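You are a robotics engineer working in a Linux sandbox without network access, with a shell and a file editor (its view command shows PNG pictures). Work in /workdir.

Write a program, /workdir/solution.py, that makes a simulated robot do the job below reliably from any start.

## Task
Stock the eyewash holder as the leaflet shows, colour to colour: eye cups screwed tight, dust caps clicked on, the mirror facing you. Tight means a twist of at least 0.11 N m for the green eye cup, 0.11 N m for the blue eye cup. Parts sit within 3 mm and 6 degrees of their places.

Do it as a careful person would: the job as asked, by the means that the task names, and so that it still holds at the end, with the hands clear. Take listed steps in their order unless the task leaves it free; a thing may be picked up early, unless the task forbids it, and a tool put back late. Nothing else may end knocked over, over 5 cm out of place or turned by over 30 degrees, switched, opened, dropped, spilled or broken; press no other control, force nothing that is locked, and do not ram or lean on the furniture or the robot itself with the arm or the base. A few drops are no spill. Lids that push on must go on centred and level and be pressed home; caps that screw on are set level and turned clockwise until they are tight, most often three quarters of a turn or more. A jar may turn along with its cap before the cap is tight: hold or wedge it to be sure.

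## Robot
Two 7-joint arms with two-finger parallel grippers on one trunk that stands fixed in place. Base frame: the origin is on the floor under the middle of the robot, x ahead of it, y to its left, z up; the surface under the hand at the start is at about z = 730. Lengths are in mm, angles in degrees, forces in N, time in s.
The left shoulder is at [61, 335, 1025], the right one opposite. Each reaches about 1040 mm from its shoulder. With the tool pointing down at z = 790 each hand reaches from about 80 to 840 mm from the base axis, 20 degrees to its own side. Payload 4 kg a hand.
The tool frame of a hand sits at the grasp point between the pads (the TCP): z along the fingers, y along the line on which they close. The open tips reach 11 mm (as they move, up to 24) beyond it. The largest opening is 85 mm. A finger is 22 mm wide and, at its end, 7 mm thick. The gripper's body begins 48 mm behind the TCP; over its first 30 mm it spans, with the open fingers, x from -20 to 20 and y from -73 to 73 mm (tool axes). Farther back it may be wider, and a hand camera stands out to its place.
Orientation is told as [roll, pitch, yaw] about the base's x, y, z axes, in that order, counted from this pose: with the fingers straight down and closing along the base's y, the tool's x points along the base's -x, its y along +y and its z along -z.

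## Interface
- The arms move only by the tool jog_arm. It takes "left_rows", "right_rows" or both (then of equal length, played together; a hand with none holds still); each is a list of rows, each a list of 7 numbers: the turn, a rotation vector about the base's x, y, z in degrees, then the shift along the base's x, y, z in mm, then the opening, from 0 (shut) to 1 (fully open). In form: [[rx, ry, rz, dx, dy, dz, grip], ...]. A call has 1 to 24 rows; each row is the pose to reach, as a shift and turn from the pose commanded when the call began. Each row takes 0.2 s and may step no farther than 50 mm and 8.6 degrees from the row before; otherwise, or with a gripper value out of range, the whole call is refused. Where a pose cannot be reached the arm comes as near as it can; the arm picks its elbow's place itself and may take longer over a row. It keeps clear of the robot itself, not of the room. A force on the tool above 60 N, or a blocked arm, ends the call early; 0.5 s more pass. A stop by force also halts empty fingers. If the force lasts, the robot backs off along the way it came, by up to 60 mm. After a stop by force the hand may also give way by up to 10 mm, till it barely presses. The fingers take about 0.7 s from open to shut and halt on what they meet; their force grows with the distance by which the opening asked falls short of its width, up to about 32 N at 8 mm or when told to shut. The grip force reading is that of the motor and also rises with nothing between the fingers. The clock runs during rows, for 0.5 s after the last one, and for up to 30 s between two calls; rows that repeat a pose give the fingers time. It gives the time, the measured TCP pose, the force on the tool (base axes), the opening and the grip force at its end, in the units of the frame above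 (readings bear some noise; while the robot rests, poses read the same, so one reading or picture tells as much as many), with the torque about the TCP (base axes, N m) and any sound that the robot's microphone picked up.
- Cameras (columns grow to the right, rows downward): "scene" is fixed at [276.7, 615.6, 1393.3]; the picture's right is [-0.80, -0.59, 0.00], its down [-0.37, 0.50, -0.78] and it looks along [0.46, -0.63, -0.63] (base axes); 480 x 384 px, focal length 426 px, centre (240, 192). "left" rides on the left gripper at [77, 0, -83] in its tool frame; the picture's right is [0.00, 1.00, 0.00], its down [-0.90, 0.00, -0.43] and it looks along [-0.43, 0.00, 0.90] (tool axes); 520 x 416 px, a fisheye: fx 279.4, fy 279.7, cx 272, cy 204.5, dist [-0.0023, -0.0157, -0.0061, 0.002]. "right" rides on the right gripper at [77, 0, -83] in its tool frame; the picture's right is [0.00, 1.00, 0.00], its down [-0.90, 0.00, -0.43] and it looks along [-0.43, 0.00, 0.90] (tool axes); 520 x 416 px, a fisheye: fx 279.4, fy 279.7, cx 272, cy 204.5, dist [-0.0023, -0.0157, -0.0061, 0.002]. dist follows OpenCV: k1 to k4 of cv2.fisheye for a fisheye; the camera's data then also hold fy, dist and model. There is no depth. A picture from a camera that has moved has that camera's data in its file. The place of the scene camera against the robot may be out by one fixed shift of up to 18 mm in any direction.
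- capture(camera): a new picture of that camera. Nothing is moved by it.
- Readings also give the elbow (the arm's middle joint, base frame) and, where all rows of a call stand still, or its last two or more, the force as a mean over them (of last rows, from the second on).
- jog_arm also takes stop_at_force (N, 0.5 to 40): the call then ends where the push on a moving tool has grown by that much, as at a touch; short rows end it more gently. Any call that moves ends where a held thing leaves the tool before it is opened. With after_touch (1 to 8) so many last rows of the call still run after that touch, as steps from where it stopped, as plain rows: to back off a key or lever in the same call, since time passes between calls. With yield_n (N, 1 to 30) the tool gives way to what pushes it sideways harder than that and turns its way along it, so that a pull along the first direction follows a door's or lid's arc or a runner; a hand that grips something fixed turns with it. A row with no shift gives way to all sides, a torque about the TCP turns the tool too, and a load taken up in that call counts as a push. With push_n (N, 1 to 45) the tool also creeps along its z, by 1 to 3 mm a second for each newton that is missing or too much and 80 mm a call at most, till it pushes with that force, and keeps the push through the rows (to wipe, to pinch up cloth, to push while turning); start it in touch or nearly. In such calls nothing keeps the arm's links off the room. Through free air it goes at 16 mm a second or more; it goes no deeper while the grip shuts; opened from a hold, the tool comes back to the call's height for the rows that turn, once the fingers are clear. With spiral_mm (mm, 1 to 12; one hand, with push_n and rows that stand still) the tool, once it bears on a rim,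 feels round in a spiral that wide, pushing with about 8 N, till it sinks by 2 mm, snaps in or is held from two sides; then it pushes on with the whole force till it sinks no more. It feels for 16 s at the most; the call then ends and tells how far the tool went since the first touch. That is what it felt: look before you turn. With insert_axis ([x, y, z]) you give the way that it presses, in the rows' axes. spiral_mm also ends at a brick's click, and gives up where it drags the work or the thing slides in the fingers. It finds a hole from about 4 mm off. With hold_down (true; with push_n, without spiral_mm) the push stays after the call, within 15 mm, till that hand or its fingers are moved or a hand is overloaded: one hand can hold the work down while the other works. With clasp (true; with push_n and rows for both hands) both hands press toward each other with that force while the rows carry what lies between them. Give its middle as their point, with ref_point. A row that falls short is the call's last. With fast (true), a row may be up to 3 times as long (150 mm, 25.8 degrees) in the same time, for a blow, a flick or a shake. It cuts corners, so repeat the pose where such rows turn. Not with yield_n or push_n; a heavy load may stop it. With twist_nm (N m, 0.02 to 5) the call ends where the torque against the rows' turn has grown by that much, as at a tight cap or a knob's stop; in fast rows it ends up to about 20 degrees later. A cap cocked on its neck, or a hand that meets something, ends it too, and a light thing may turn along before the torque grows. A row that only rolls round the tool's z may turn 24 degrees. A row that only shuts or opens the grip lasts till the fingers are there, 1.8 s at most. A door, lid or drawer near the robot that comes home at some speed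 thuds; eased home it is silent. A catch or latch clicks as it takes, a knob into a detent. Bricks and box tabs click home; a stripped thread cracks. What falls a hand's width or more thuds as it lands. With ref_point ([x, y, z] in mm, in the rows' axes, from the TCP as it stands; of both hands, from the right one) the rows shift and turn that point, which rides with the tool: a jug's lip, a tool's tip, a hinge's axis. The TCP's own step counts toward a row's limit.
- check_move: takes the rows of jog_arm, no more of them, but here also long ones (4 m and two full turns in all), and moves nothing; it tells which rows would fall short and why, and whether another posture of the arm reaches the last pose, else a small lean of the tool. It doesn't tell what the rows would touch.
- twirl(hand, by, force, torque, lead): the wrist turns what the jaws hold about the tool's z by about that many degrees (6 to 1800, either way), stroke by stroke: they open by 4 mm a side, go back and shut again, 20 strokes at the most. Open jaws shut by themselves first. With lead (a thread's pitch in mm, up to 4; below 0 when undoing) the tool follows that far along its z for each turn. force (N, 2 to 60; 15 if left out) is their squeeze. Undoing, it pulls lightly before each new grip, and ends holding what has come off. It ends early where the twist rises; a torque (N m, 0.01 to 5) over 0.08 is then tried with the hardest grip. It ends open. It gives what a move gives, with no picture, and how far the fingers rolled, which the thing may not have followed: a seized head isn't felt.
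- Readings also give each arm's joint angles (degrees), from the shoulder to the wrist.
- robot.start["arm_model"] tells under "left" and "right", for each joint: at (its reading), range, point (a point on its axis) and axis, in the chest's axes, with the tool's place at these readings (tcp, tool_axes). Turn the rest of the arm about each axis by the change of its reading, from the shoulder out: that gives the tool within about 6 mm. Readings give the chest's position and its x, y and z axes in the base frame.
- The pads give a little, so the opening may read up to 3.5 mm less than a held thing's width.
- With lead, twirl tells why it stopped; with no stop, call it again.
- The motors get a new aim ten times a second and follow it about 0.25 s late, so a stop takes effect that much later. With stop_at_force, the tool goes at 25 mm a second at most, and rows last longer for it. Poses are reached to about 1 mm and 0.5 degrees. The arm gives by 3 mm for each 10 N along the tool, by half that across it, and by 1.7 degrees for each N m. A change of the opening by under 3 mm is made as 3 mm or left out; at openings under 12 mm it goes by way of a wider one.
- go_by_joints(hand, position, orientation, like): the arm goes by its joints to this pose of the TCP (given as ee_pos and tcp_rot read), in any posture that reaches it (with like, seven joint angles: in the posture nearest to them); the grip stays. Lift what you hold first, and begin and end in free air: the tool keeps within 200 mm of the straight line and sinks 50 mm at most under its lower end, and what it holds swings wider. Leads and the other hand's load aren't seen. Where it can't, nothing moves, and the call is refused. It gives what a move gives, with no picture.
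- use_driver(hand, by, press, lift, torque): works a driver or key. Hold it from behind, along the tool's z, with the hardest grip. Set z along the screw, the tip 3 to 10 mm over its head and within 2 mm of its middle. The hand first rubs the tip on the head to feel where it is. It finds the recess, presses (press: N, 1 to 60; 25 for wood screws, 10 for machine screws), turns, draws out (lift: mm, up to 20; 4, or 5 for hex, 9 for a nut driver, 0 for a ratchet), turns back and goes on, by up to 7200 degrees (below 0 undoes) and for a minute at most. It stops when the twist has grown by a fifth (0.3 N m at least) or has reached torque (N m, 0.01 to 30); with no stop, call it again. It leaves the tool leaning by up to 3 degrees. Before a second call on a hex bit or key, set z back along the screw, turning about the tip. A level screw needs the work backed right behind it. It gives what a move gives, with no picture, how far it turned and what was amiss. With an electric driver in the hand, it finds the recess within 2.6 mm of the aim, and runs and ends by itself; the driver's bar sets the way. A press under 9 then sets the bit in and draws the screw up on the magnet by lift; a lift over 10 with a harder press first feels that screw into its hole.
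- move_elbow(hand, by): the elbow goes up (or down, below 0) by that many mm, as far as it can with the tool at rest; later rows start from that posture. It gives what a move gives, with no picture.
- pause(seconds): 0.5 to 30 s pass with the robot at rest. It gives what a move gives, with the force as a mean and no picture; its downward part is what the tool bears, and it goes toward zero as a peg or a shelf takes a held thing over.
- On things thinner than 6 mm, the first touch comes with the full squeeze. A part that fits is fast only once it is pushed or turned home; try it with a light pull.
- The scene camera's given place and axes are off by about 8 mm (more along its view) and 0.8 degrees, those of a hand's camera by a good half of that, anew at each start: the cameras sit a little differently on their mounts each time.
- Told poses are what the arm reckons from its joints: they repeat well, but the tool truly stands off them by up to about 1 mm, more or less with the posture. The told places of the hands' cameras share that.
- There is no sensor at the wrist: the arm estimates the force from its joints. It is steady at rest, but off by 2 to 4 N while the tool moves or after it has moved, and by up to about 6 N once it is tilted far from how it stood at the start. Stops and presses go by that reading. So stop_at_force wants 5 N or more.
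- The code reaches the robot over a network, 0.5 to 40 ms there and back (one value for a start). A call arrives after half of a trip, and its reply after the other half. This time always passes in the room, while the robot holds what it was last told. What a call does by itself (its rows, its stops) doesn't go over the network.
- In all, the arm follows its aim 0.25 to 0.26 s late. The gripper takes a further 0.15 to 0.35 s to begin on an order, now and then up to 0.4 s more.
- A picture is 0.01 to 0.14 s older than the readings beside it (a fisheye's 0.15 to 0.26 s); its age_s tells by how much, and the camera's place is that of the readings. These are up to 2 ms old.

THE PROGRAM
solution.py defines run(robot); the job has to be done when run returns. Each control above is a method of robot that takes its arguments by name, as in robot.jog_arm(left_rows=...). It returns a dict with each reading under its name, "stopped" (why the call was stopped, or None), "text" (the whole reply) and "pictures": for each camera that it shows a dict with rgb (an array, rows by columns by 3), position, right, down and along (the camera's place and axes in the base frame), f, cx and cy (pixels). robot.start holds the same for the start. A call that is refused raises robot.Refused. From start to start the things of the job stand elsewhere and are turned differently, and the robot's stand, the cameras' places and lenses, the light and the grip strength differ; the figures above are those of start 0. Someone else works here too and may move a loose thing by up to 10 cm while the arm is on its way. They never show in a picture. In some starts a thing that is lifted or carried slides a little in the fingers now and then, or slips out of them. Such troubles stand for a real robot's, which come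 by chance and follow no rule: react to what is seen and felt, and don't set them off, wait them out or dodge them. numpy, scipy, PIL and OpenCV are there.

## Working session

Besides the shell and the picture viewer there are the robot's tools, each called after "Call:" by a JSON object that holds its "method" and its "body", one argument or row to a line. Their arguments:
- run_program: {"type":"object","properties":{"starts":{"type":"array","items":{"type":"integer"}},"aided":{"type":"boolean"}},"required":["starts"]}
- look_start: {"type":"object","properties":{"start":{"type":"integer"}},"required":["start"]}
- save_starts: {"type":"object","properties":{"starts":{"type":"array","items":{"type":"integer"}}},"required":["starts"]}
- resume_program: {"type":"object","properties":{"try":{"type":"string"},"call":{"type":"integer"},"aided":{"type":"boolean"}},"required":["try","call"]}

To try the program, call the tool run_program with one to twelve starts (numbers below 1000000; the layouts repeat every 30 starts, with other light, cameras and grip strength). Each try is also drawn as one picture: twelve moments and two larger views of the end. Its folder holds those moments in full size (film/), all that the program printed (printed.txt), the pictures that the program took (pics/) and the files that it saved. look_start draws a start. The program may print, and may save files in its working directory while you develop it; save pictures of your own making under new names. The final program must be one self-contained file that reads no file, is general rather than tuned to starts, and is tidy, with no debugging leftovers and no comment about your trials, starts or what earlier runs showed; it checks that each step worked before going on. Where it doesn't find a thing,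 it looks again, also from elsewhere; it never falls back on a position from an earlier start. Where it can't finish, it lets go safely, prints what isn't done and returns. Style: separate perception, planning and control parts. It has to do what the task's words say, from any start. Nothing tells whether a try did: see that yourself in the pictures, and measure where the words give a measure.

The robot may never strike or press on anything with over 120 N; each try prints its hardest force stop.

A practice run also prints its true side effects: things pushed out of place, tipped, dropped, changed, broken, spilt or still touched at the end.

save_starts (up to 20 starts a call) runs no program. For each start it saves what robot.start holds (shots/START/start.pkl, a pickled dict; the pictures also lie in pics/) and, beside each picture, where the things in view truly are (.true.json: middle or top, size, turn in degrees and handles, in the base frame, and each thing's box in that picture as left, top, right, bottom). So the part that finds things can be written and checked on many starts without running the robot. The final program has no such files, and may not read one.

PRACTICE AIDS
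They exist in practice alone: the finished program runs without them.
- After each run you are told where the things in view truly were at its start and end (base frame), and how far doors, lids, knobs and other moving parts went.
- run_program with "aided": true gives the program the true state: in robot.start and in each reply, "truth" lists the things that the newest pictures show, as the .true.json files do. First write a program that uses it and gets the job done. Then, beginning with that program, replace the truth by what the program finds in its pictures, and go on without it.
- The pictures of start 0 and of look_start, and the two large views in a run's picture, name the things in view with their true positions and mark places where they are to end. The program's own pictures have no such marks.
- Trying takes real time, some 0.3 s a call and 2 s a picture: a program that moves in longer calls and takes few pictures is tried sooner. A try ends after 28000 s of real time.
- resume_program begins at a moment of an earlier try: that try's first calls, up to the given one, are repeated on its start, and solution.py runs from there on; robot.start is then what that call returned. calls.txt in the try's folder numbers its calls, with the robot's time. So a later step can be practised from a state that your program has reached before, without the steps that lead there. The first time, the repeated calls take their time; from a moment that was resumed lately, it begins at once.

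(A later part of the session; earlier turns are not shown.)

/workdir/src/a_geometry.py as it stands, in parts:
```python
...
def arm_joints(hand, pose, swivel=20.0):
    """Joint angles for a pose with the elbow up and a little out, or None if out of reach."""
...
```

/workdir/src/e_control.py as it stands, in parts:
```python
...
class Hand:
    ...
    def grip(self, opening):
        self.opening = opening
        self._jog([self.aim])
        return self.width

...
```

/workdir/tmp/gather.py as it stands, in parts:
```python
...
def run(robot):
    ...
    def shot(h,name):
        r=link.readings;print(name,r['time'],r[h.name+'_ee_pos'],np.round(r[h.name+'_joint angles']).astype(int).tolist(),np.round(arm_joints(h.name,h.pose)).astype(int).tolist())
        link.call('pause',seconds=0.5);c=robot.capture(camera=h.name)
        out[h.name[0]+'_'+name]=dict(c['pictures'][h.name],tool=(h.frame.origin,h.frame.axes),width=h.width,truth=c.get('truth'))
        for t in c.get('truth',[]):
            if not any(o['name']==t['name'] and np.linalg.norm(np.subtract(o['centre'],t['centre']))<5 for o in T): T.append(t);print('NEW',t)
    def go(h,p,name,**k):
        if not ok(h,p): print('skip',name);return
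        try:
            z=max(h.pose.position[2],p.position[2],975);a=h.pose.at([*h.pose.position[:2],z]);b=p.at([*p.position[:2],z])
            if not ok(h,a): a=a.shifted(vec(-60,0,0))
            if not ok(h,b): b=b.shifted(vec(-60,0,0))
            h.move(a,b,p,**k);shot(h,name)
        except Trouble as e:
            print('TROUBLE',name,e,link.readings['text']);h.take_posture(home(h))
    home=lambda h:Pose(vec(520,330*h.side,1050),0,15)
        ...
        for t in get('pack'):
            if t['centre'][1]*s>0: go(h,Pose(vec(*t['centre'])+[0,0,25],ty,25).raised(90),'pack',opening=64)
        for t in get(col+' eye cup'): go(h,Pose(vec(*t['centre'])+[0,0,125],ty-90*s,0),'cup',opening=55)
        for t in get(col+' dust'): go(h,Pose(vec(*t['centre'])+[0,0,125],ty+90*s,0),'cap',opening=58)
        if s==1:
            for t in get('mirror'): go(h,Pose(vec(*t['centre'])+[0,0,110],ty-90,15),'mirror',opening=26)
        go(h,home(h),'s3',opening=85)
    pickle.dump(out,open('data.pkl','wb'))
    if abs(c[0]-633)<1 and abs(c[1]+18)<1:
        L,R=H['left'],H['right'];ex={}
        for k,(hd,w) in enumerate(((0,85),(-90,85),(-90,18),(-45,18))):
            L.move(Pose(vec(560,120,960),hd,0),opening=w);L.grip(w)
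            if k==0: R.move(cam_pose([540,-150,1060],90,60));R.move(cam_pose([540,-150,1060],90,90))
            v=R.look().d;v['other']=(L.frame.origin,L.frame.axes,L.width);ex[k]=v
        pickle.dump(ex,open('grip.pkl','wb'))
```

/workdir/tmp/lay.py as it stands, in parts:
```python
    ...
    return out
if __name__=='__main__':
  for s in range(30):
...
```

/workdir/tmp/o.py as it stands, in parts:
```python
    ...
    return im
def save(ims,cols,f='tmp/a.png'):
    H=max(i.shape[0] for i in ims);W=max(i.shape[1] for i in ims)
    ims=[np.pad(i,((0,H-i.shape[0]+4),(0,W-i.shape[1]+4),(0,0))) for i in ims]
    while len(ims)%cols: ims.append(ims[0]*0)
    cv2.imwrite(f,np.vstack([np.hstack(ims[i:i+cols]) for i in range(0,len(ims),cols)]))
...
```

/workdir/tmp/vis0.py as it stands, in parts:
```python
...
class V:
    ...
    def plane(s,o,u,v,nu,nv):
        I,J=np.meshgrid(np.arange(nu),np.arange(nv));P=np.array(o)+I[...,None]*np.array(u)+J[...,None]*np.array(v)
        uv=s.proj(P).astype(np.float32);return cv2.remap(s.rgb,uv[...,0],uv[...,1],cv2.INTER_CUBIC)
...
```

Call:
{"method": "run_program", "body": {
  "starts": [0,7,28],
  "aided": true
}}

```text
start 0: the program ran to its end; ended at 165 s after 104 calls; force stops 0; side effects: none; picture: runs/018_start0/film.png
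truly, at the start (base frame, mm): eyewash holder middle [633.0, -18.0, 786.0], turned 106.0 degrees; green eyewash bottle middle [834.0, 162.0, 795.0], turned 68.0 degrees; pink pod middle [569.0, 313.0, 775.0], turned -89.0 degrees; pink pod middle [568.0, 363.0, 775.0], turned -89.0 degrees; pink pod middle [619.0, 314.0, 775.0], turned -89.0 degrees; pink pod middle [618.0, 364.0, 775.0], turned -89.0 degrees; eye pad pack middle [676.0, 343.0, 765.0], turned -89.0 degrees; blue eyewash bottle middle [838.0, -145.0, 795.0], turned -111.0 degrees; yellow pod middle [582.0, -332.0, 775.0], turned -102.0 degrees; yellow pod middle [571.0, -381.0, 775.0], turned -102.0 degrees; yellow pod middle [630.0, -343.0, 775.0], turned -102.0 degrees; yellow pod middle [620.0, -392.0, 775.0], turned -102.0 degrees; eye pad pack middle [681.0, -383.0, 765.0], turned -102.0 degrees; mirror middle [732.0, 350.0, 793.0], turned -89.0 degrees; green eye cup middle [652.0, 245.0, 755.0], turned -89.0 degrees; green dust cap middle [578.0, 247.0, 743.0], turned -89.0 degrees
truly, at the end (base frame, mm): eyewash holder middle [633.0, -18.0, 786.0], turned 106.0 degrees; green eyewash bottle middle [834.0, 162.0, 795.0], turned 68.0 degrees; pink pod middle [569.0, 313.0, 775.0], turned -89.0 degrees; pink pod middle [568.0, 363.0, 775.0], turned -89.0 degrees; pink pod middle [619.0, 314.0, 775.0], turned -89.0 degrees; pink pod middle [618.0, 364.0, 775.0], turned -89.0 degrees; eye pad pack middle [676.0, 343.0, 765.0], turned -89.0 degrees; blue eyewash bottle middle [838.0, -145.0, 795.0], turned -111.0 degrees; yellow pod middle [582.0, -332.0, 775.0], turned -102.0 degrees; yellow pod middle [571.0, -381.0, 775.0], turned -102.0 degrees; yellow pod middle [630.0, -343.0, 775.0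], turned -102.0 degrees; yellow pod middle [620.0, -392.0, 775.0], turned -102.0 degrees; eye pad pack middle [681.0, -383.0, 765.0], turned -102.0 degrees; mirror middle [732.0, 350.0, 793.0], turned -89.0 degrees; green eye cup middle [652.0, 245.0, 755.0], turned -89.0 degrees; green dust cap middle [578.0, 247.0, 743.0], turned -89.0 degrees
 94, 20, 61, -18] [-45, 18, -60, 96, 21, 61, -19]
s0 17.2 [519.9, -330.6, 1050.0] [-42, 18, -55, 94, 20, 61, -17] [-45, 18, -60, 96, 21, 61, -19]
s1 20.8 [689.6, 269.6, 1019.6] [-19, 32, -42, 87, 43, 43, -38] [-17, 29, -38, 88, 38, 41, -35]
s2 24.5 [579.7, 50.0, 1039.6] [11, 33, -41, 75, 38, 68, -56] [14, 30, -35, 75, 33, 67, -53]
h0 27.8 [608.0, -18.1, 932.0] [21, 43, -35, 78, 51, 56, -71] [24, 41, -29, 78, 46, 54, -68]
c0 31.1 [602.2, -11.2, 899.6] [27, 41, -26, 92, 68, 43, -93] [25, 41, -30, 92, 70, 46, -94]
c1 36.4 [656.9, 22.1, 899.0] [-7, 69, -75, 58, 47, 70, 46] [6, 53, -25, 59, -5, 62, 72]
c2 41.1 [638.3, -26.7, 899.5] [19, 70, -68, 32, 61, 96, 92] [26, 61, -22, 34, 19, 87, 102]
c3 49.8 [642.9, -27.3, 899.9] [32, 63, -33, 37, 49, 89, -102] [34, 61, -22, 38, 39, 86, -100]
bottle 54.3 [787.4, 171.7, 896.9] [-10, 57, -49, 69, 60, 45, -36] [0, 50, -26, 70, 33, 37, -22]
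pods 59.6 [543.5, 337.5, 865.5] [-35, 35, -48, 115, 59, 31, -54] [-29, 31, -39, 116, 50, 27, -46]
pack 64.3 [676.3, 342.2, 880.1] [-30, 46, -48, 94, 59, 38, -46] [-21, 39, -31, 95, 42, 30, -34]
cup 70.5 [651.9, 244.7, 879.8] [-17, 64, -68, 64, 56, 84, 49] [-4, 49, -26, 66, 21, 69, 68]
cap 79.1 [578.2, 246.6, 867.2] [-10, 44, -34, 84, 27, 60, -121] [-8, 42, -30, 85, 23, 59, -118]
mirror 87.6 [731.4, 350.0, 902.4] [-22, 72, -73, 34, 51, 93, 77] [-14, 61, -22, 36, 4, 86, 92]
s3 93.1 [520.1, 330.2, 1049.6] [-50, 24, -70, 95, 30, 64, -26] [-45, 18, -60, 96, 21, 61, -19]
s1 96.6 [690.8, -269.1, 1019.8] [-19, 32, -42, 86, 42, 43, -38] [-17, 29, -38, 88, 38, 41, -35]
s2 100.3 [579.5, -49.1, 1039.8] [10, 33, -42, 74, 39, 69, -56] [14, 30, -35, 75, 33, 67, -53]
h0 103.6 [608.2, -17.5, 931.6] [17, 41, -35, 82, 51, 53, -70] [19, 39, -31, 83, 47, 51, -68]
c0 106.7 [602.7, -10.1, 900.0] [25, 40, -26, 94, 68, 42, -93] [22, 40, -31, 95, 72, 44, -95]
c1 112.1 [656.9, -43.4, 900.0] [-10, 69, -75, 59, 47, 71, 47] [4, 52, -25, 61, -5, 62, 74]
c2 116.4 [638.6, 4.8, 899.5] [15, 69, -66, 38, 59, 94, 91] [23, 59, -23, 39, 19, 84, 102]
c3 124.7 [643.0, 5.5, 899.3] [28, 62, -36, 43, 51, 87, -104] [32, 59, -23, 44, 40, 83, -100]
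bottle 129.4 [791.8, -155.8, 897.1] [-8, 59, -51, 66, 61, 48, -35] [1, 51, -26, 68, 33, 37, -21]
pods 133.9 [550.5, -355.9, 865.2] [-32, 35, -46, 113, 60, 34, -64] [-28, 31, -38, 114, 53, 30, -59]
pack 137.8 [681.2, -382.0, 879.4] [-29, 45, -44, 92, 60, 40, -54] [-22, 40, -31, 93, 46, 34, -46]
s3 141.8 [519.9, -329.6, 1050.3] [-50, 25, -72, 94, 31, 66, -28] [-45, 18, -60, 96, 21, 61, -19]

start 7: the program ran to its end; ended at 143 s after 87 calls; force stops 0; side effects: none; picture: runs/018_start7/film.png
truly, at the start (base frame, mm): eyewash holder middle [592.0, 25.0, 786.0], turned -179.0 degrees; green eyewash bottle middle [715.0, 176.0, 795.0], turned 56.0 degrees; pink pod middle [441.0, 264.0, 775.0], turned -99.0 degrees; pink pod middle [449.0, 313.0, 775.0], turned -99.0 degrees; pink pod middle [490.0, 255.0, 775.0], turned -99.0 degrees; pink pod middle [499.0, 305.0, 775.0], turned -99.0 degrees; eye pad pack middle [552.0, 274.0, 765.0], turned -99.0 degrees; blue eyewash bottle middle [797.0, -260.0, 795.0], turned -175.0 degrees; yellow pod middle [469.0, -371.0, 775.0], turned -95.0 degrees; yellow pod middle [465.0, -421.0, 775.0], turned -95.0 degrees; yellow pod middle [519.0, -375.0, 775.0], turned -95.0 degrees; yellow pod middle [515.0, -425.0, 775.0], turned -95.0 degrees; eye pad pack middle [575.0, -408.0, 765.0], turned -95.0 degrees; mirror middle [609.0, 269.0, 793.0], turned -99.0 degrees; green eye cup middle [510.0, 181.0, 755.0], turned -99.0 degrees; green dust cap middle [438.0, 197.0, 743.0], turned -99.0 degrees
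truly, at the end (base frame, mm): eyewash holder middle [592.0, 25.0, 786.0], turned -179.0 degrees; green eyewash bottle middle [715.0, 176.0, 795.0], turned 56.0 degrees; pink pod middle [441.0, 264.0, 775.0], turned -99.0 degrees; pink pod middle [449.0, 313.0, 775.0], turned -99.0 degrees; pink pod middle [490.0, 255.0, 775.0], turned -99.0 degrees; pink pod middle [499.0, 305.0, 775.0], turned -99.0 degrees; eye pad pack middle [552.0, 274.0, 765.0], turned -99.0 degrees; blue eyewash bottle middle [797.0, -260.0, 795.0], turned -175.0 degrees; yellow pod middle [469.0, -371.0, 775.0], turned -95.0 degrees; yellow pod middle [465.0, -421.0, 775.0], turned -95.0 degrees; yellow pod middle [519.0, -375.0, 775.0], turned -95.0 degrees; yellow pod middle [515.0, -425.0, 775.0], turned -95.0 degrees; eye pad pack middle [575.0, -408.0, 765.0], turned -95.0 degrees; mirror middle [609.0, 269.0, 793.0], turned -99.0 degrees; green eye cup middle [510.0, 181.0, 755.0], turned -99.0 degrees; green dust cap middle [438.0, 197.0, 743.0], turned -99.0 degrees
 61, -18] [-45, 18, -60, 96, 21, 61, -19]
s0 18.6 [520.1, -329.6, 1049.9] [-42, 18, -55, 94, 20, 61, -18] [-45, 18, -60, 96, 21, 61, -19]
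s1 22.2 [689.9, 269.7, 1019.9] [-19, 32, -42, 86, 41, 43, -37] [-17, 29, -38, 88, 38, 41, -35]
s2 25.9 [579.9, 49.9, 1040.0] [11, 33, -42, 74, 38, 69, -56] [14, 30, -35, 75, 33, 67, -53]
h0 29.1 [567.2, 24.9, 932.1] [17, 37, -36, 90, 51, 51, -75] [18, 35, -34, 91, 49, 50, -74]
c0 32.2 [536.7, 50.1, 899.1] [25, 32, -26, 110, 75, 38, -105] [18, 34, -36, 110, 78, 44, -107]
c1 37.6 [591.8, 82.0, 899.2] [-20, 67, -81, 79, 51, 66, 38] [-3, 44, -29, 80, -6, 52, 77]
c2 42.0 [574.1, 34.2, 899.8] [3, 66, -78, 64, 63, 90, 76] [18, 47, -26, 66, 20, 71, 97]
c3 50.4 [577.5, 33.6, 899.8] [23, 51, -36, 68, 49, 78, -114] [27, 48, -26, 69, 41, 74, -110]
bottle 55.2 [668.8, 186.3, 897.5] [-17, 45, -50, 96, 67, 36, -53] [-8, 38, -32, 98, 49, 26, -42]
pods 59.6 [419.8, 288.4, 864.9] [-36, 23, -52, 136, 66, 20, -63] [-38, 22, -55, 137, 65, 21, -63]
pack 63.6 [551.8, 273.3, 879.8] [-29, 33, -48, 117, 65, 27, -56] [-24, 29, -41, 118, 57, 22, -50]
cup 70.1 [510.3, 180.3, 879.9] [-20, 57, -76, 94, 57, 76, 34] [-3, 36, -33, 95, 23, 56, 60]
cap 78.5 [437.9, 196.8, 867.4] [-5, 31, -35, 109, 23, 47, -123] [-8, 30, -39, 110, 25, 48, -125]
mirror 86.8 [609.0, 268.6, 902.7] [-32, 66, -80, 73, 51, 81, 62] [-16, 44, -28, 74, 4, 66, 93]
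s3 93.1 [520.2, 330.0, 1050.2] [-49, 24, -70, 94, 30, 64, -26] [-45, 18, -60, 96, 21, 61, -19]
s1 96.7 [689.8, -270.2, 1020.1] [-19, 31, -42, 87, 42, 42, -38] [-17, 29, -38, 88, 38, 41, -35]
s2 100.4 [579.9, -50.1, 1040.1] [10, 33, -43, 74, 39, 69, -56] [14, 30, -35, 75, 33, 67, -53]
h0 103.8 [566.9, 24.6, 931.7] [23, 40, -35, 83, 52, 55, -76] [25, 39, -31, 84, 48, 53, -75]
c0 107.1 [536.2, 49.8, 899.8] [35, 40, -26, 95, 68, 48, -102] [32, 40, -31, 95, 70, 50, -103]
c1 112.5 [591.3, 16.5, 900.0] [-7, 66, -75, 72, 48, 63, 34] [8, 47, -27, 73, -4, 52, 66]
c2 116.8 [573.0, 64.9, 899.5] [19, 67, -70, 46, 60, 92, 78] [29, 55, -24, 48, 20, 80, 93]
c3 125.1 [577.9, 66.0, 899.5] [36, 60, -34, 45, 48, 88, -112] [39, 57, -23, 47, 39, 85, -109]
bottle 129.9 [750.0, -264.4, 897.0] [-20, 51, -49, 82, 62, 41, -44] [-11, 44, -28, 83, 40, 31, -30]
pods 134.7 [440.6, -396.4, 864.9] [-50, 25, -49, 132, 62, 20, -55] [-51, 24, -51, 133, 60, 21, -54]
pack 138.6 [575.4, -408.2, 880.1] [-42, 36, -47, 112, 61, 28, -50] [-37, 31, -38, 113, 52, 23, -43]
s3 142.4 [520.0, -330.2, 1050.5] [-50, 25, -72, 94, 31, 65, -28] [-45, 18, -60, 96, 21, 61, -19]

start 28: the program ran to its end; ended at 122 s after 74 calls; force stops 0; side effects: none; picture: runs/018_start28/film.png
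truly, at the start (base frame, mm): eyewash holder middle [735.0, -130.0, 786.0], turned 144.0 degrees; green eyewash bottle middle [934.0, 180.0, 795.0], turned 101.0 degrees; pink pod middle [542.0, 174.0, 775.0], turned -97.0 degrees; pink pod middle [548.0, 224.0, 775.0], turned -97.0 degrees; pink pod middle [592.0, 168.0, 775.0], turned -97.0 degrees; pink pod middle [598.0, 218.0, 775.0], turned -97.0 degrees; eye pad pack middle [653.0, 189.0, 765.0], turned -97.0 degrees; blue eyewash bottle middle [859.0, -423.0, 795.0], turned -12.0 degrees; yellow pod middle [544.0, -456.0, 775.0], turned -89.0 degrees; yellow pod middle [545.0, -506.0, 775.0], turned -89.0 degrees; yellow pod middle [594.0, -454.0, 775.0], turned -89.0 degrees; yellow pod middle [595.0, -504.0, 775.0], turned -89.0 degrees; eye pad pack middle [653.0, -481.0, 765.0], turned -89.0 degrees; mirror middle [709.0, 187.0, 793.0], turned -97.0 degrees; green eye cup middle [615.0, 95.0, 755.0], turned -97.0 degrees; green dust cap middle [542.0, 108.0, 743.0], turned -97.0 degrees
truly, at the end (base frame, mm): eyewash holder middle [681.0, -121.0, 786.0], turned 140.0 degrees; green eyewash bottle middle [934.0, 180.0, 795.0], turned 101.0 degrees; pink pod middle [542.0, 174.0, 775.0], turned -97.0 degrees; pink pod middle [548.0, 224.0, 775.0], turned -97.0 degrees; pink pod middle [592.0, 168.0, 775.0], turned -97.0 degrees; pink pod middle [598.0, 218.0, 775.0], turned -97.0 degrees; eye pad pack middle [653.0, 189.0, 765.0], turned -97.0 degrees; blue eyewash bottle middle [859.0, -423.0, 795.0], turned -12.0 degrees; yellow pod middle [544.0, -456.0, 775.0], turned -89.0 degrees; yellow pod middle [545.0, -506.0, 775.0], turned -89.0 degrees; yellow pod middle [594.0, -454.0, 775.0],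 turned -89.0 degrees; yellow pod middle [595.0, -504.0, 775.0], turned -89.0 degrees; eye pad pack middle [653.0, -481.0, 765.0], turned -89.0 degrees; mirror middle [709.0, 187.0, 793.0], turned -97.0 degrees; green eye cup middle [615.0, 95.0, 755.0], turned -97.0 degrees; green dust cap middle [542.0, 108.0, 743.0], turned -97.0 degrees
s0 8.8 [520.3, 329.8, 1050.4] [-42, 18, -56, 94, 21, 61, -18] [-45, 18, -60, 96, 21, 61, -19]
s0 16.5 [519.9, -330.4, 1050.0] [-42, 18, -55, 95, 20, 61, -18] [-45, 18, -60, 96, 21, 61, -19]
s1 20.1 [689.7, 270.0, 1019.5] [-19, 32, -42, 86, 42, 43, -38] [-17, 29, -38, 88, 38, 41, -35]
s2 23.9 [579.5, 50.0, 1039.3] [10, 33, -43, 74, 39, 69, -56] [14, 30, -35, 75, 33, 67, -53]
h0 27.9 [710.1, -129.1, 931.2] [36, 67, -34, 24, 50, 77, -51] [38, 65, -21, 24, 38, 75, -48]
c0 31.5 [694.9, -109.6, 899.0] [33, 57, -28, 57, 60, 55, -74] [34, 56, -24, 57, 56, 54, -72]
NEW {'name': 'eyewash holder', 'centre': [681.0, -121.0, 786.0], 'size': [300.0, 132.0, 112.0], 'yaw': 140.0, 'tilt': 0, 'foot_top_z': [730.0, 842.0]}
skip c1
skip c2
skip c3
bottle 36.2 [886.6, 188.8, 896.3] [0, 68, -41, 36, 45, 56, -15] [4, 64, -22, 37, 24, 52, -9]
pods 41.3 [518.5, 199.5, 865.0] [-8, 31, -36, 116, 53, 28, -59] [-10, 30, -40, 117, 55, 30, -62]
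pack 45.3 [652.3, 188.7, 879.4] [-8, 42, -37, 95, 53, 35, -50] [-5, 39, -32, 96, 47, 32, -47]
cup 51.7 [614.3, 95.4, 879.6] [0, 61, -62, 63, 51, 81, 45] [11, 50, -26, 64, 21, 70, 61]
cap 60.3 [541.6, 108.4, 867.4] [10, 42, -26, 83, 20, 59, -123] [8, 42, -29, 84, 22, 60, -125]
mirror 68.8 [708.8, 187.4, 902.2] [-11, 68, -67, 41, 45, 87, 70] [-2, 58, -23, 43, 4, 80, 86]
s3 75.2 [519.7, 330.0, 1049.7] [-44, 20, -59, 94, 22, 62, -20] [-45, 18, -60, 96, 21, 61, -19]
s1 78.7 [690.1, -269.2, 1020.7] [-19, 32, -43, 86, 43, 43, -38] [-17, 29, -38, 88, 38, 41, -35]
s2 82.5 [579.9, -49.7, 1039.9] [10, 34, -43, 74, 39, 70, -56] [14, 30, -35, 75, 33, 67, -53]
h0 86.3 [710.5, -129.6, 931.5] [3, 46, -36, 74, 47, 51, -50] [6, 43, -28, 75, 40, 48, -46]
c0 89.5 [695.3, -109.5, 899.8] [10, 42, -26, 89, 65, 35, -76] [8, 42, -30, 90, 68, 36, -77]
c1 95.9 [750.1, -142.9, 900.7] [-7, 74, -72, 30, 44, 86, 68] [0, 65, -22, 31, -5, 82, 82]
skip c2
c3 103.4 [735.9, -93.0, 900.2] [22, 65, -26, 31, 43, 85, -86] [22, 63, -22, 33, 39, 84, -86]
bottle 108.2 [812.4, -417.5, 897.5] [-25, 56, -41, 65, 51, 44, -30] [-18, 51, -25, 66, 32, 38, -20]
pods 112.8 [519.7, -479.7, 866.5] [-58, 37, -50, 113, 46, 28, -19] [-51, 31, -39, 115, 31, 23, -6]
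pack 116.8 [653.1, -480.8, 880.6] [-46, 46, -48, 93, 48, 35, -19] [-38, 39, -31, 94, 26, 28, -3]
s3 121.0 [520.2, -329.8, 1050.8] [-46, 22, -64, 94, 26, 63, -23] [-45, 18, -60, 96, 21, 61, -19]
```

```bash
cd /workdir; for r in runs/018*; do stat -c '%n %w' $r/solution.py $r/film.png | cut -c1-70; done; cat > tmp/md.py <<'EOF'
import sys,cv2,numpy as np,pickle
def montage(ims,names,cols,out='tmp/a.png',sc=1,gam=0.7):
    o=[]
    for im,n in zip(ims,names):
        im=(255*(np.clip(im,0,255)/255.)**gam).astype(np.uint8)[:,:,::-1]
        im=cv2.resize(np.ascontiguousarray(im),None,fx=sc,fy=sc,interpolation=cv2.INTER_CUBIC if sc>1 else cv2.INTER_AREA)
        cv2.putText(im,str(n),(5,15),0,0.5,(0,255,255),1);o.append(im)
    H=max(i.shape[0] for i in o);W=max(i.shape[1] for i in o)
    o=[np.pad(i,((0,H-i.shape[0]+2),(0,W-i.shape[1]+2),(0,0))) for i in o]
    while len(o)%cols:o.append(o[0]*0)
    cv2.imwrite(out,np.vstack([np.hstack(o[i:i+cols]) for i in range(0,len(o),cols)]))
if __name__=='__main__':
    d=pickle.load(open(sys.argv[1],'rb'));ks=sys.argv[4:] or [k for k in d if k!='truth']
    ks=[k for k in d if str(k) in map(str,ks)]
    montage([d[k]['rgb'] for k in ks],ks,int(sys.argv[3]),sc=float(sys.argv[2]))
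EOF
python tmp/md.py runs/018_start0/data.pkl 0.6 6
```

```text
runs/018_start0/solution.py 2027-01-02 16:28:21.411831441 +0000
runs/018_start0/film.png 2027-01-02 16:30:07.347836505 +0000
runs/018_start28/solution.py 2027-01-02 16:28:21.491831444 +0000
runs/018_start28/film.png 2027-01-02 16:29:42.299835308 +0000
runs/018_start7/solution.py 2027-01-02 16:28:21.571831448 +0000
runs/018_start7/film.png 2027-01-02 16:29:54.283835880 +0000
```

View /workdir/tmp/a.png

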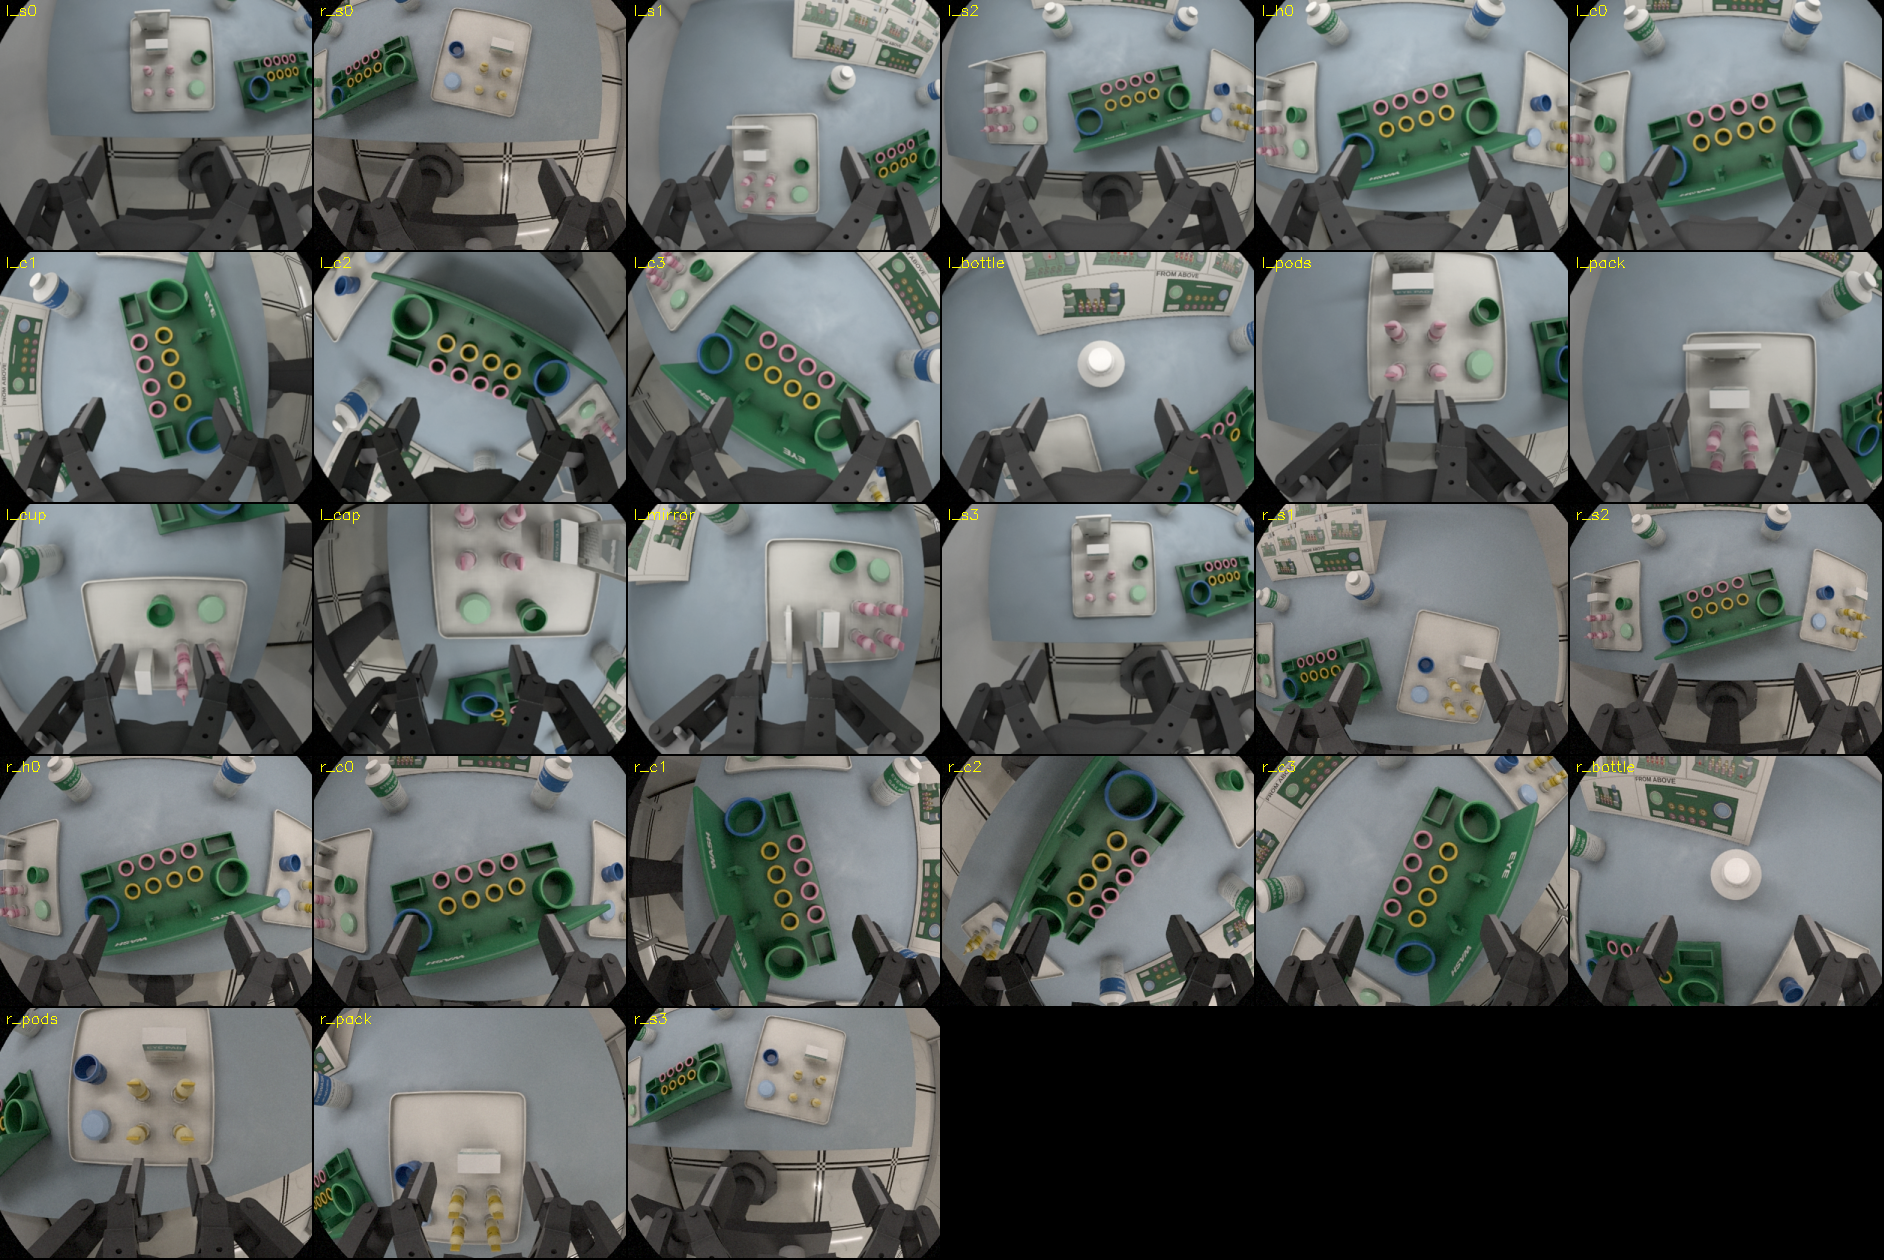

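```bash
cd /workdir; cat > tmp/g1.py <<'EOF'
import sys;sys.path.insert(0,'tmp')
import pickle,numpy as np,cv2
from vis0 import V
from md import montage
ex=pickle.load(open('runs/018_start0/grip.pkl','rb'));ims=[]
for k,d in ex.items():
    pickle.dump(d,open('tmp/t.pkl','wb'));v=V('tmp/t.pkl');o,A,w=d['other']
    U=A[:,0] if k==0 else A[:,1]
    s=3.2;u0,u1,z0,z1=-130,130,-190,40
    im=v.plane(o+U*u0+A[:,2]*z0,U/s,A[:,2]/s,int((u1-u0)*s),int((z1-z0)*s));im=np.ascontiguousarray(np.clip(im*1.6,0,255))
    for u in range(u0+10,u1,20):
        cv2.putText(im,str(u),(int((u-u0)*s)-10,im.shape[0]-4),0,.4,(255,255,0))
        for z in range(z0+10,z1,20):
            cv2.drawMarker(im,(int((u-u0)*s),int((z-z0)*s)),(255,0,0),cv2.MARKER_CROSS,5)
            cv2.putText(im,str(z),(0,int((z-z0)*s)+4),0,.4,(255,255,0))
    ims.append(im);print(k,w,((v.C0-o)@A).round())
montage(ims,list(ex),2,gam=.6)
EOF
python tmp/g1.py
```

```text
0 85.1 [-20. 269. -99.]
1 85.1 [270.  20. -98.]
2 18.5 [270.  20. -98.]
3 18.5 [177. 205. -99.]
```

View /workdir/tmp/a.png

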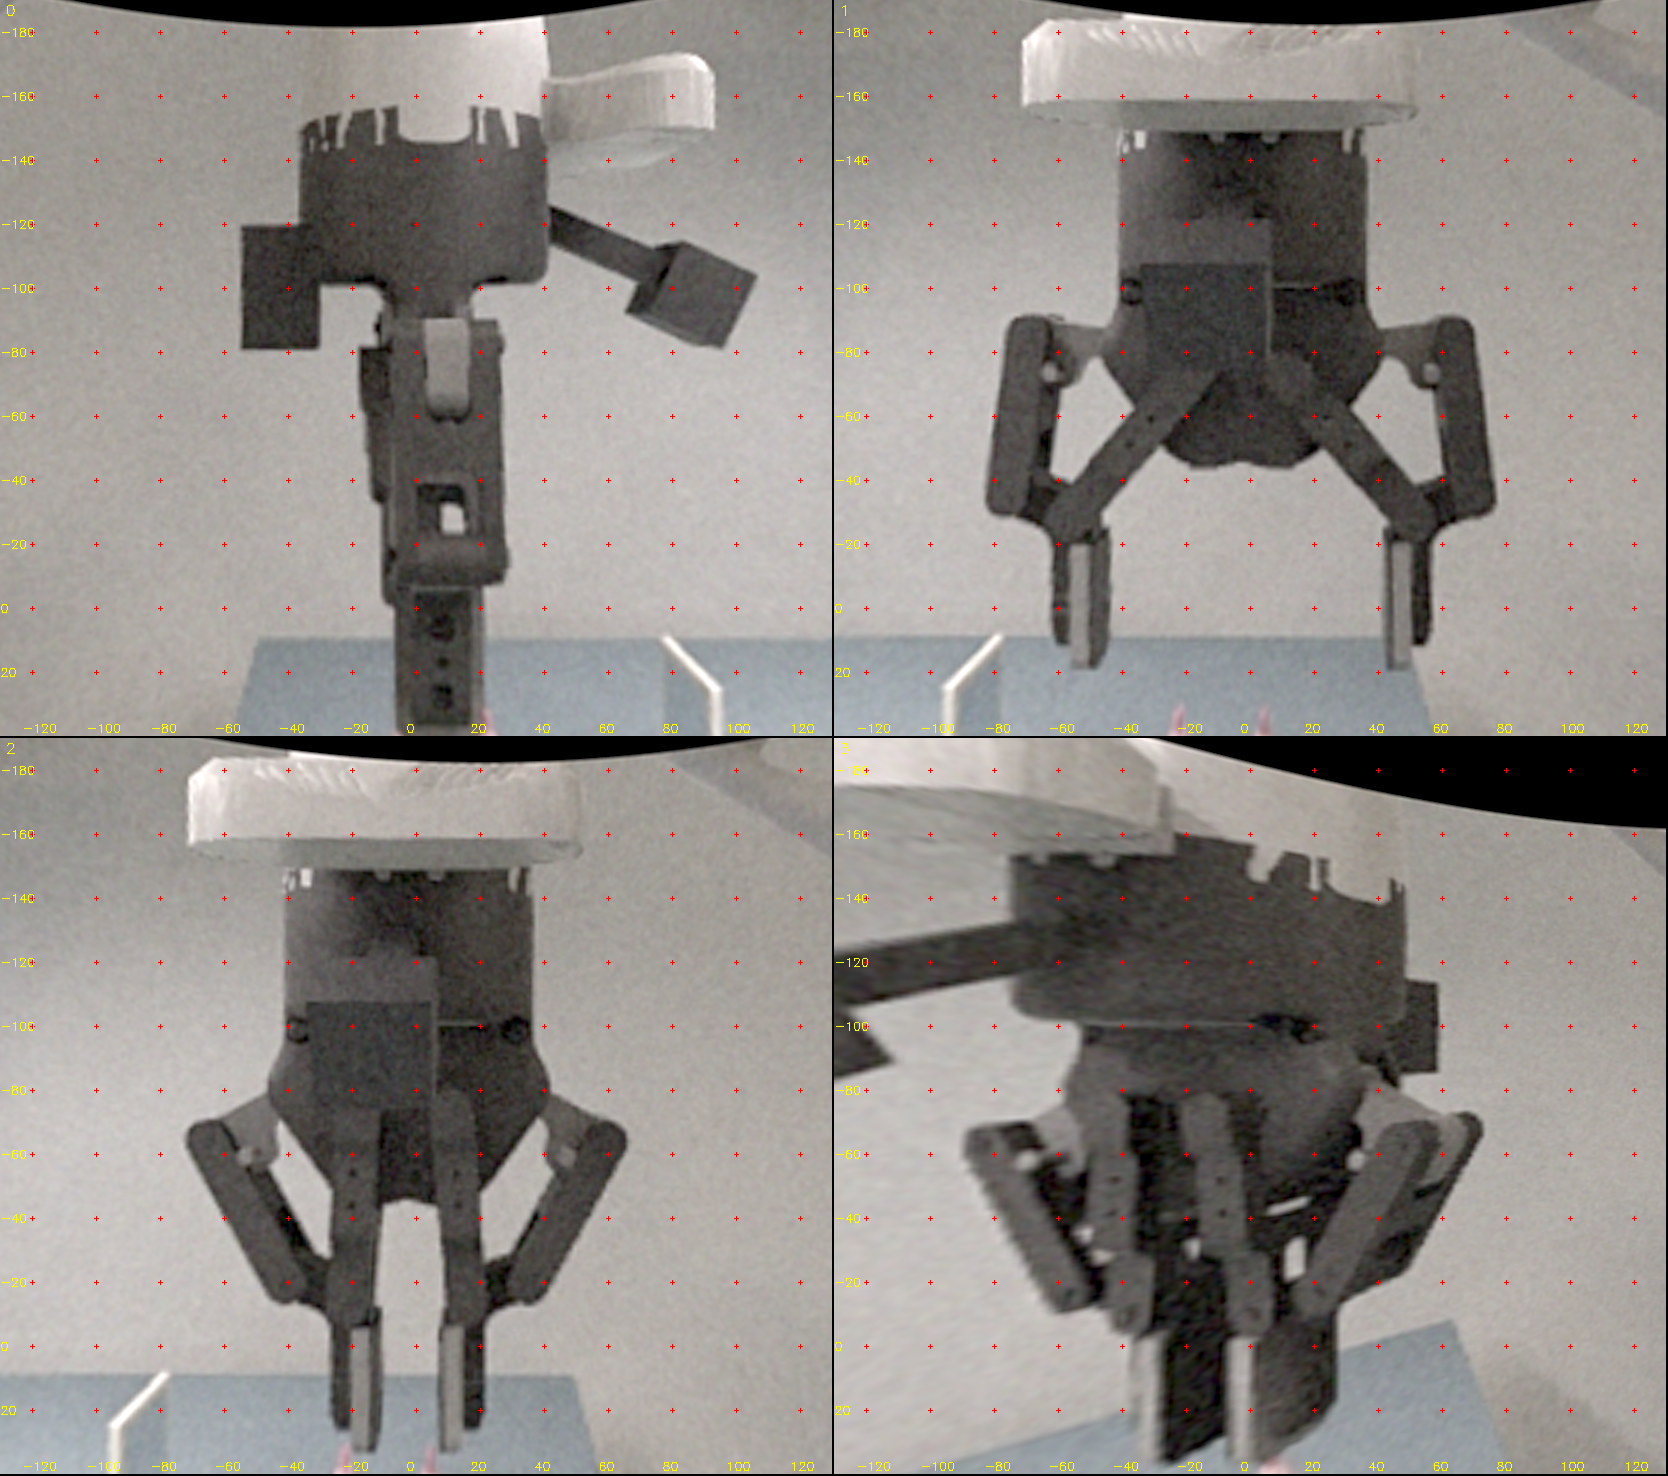

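```bash
cd /workdir; python - <<'EOF'
s=open('tmp/gather.py').read()
s=s.replace("r=link.readings;print(name,r['time'],r[h.name+'_ee_pos'],np.round(r[h.name+'_joint angles']).astype(int).tolist(),np.round(arm_joints(h.name,h.pose)).astype(int).tolist())","pass")
s=s.replace("print('skip',name);","").replace("print('NEW',t)","print('NEW',h.name,name,t['name'],t['centre'],t['yaw'])").replace(",link.readings['text'])",")")
s=s[:s.index("    if abs(c[0]-633)")]
open('tmp/gather.py','w').write(s)
EOF
cat src/a_geometry.py src/e_control.py tmp/gather.py > solution.py; python -c "import solution"
```

```text
(no output)
```

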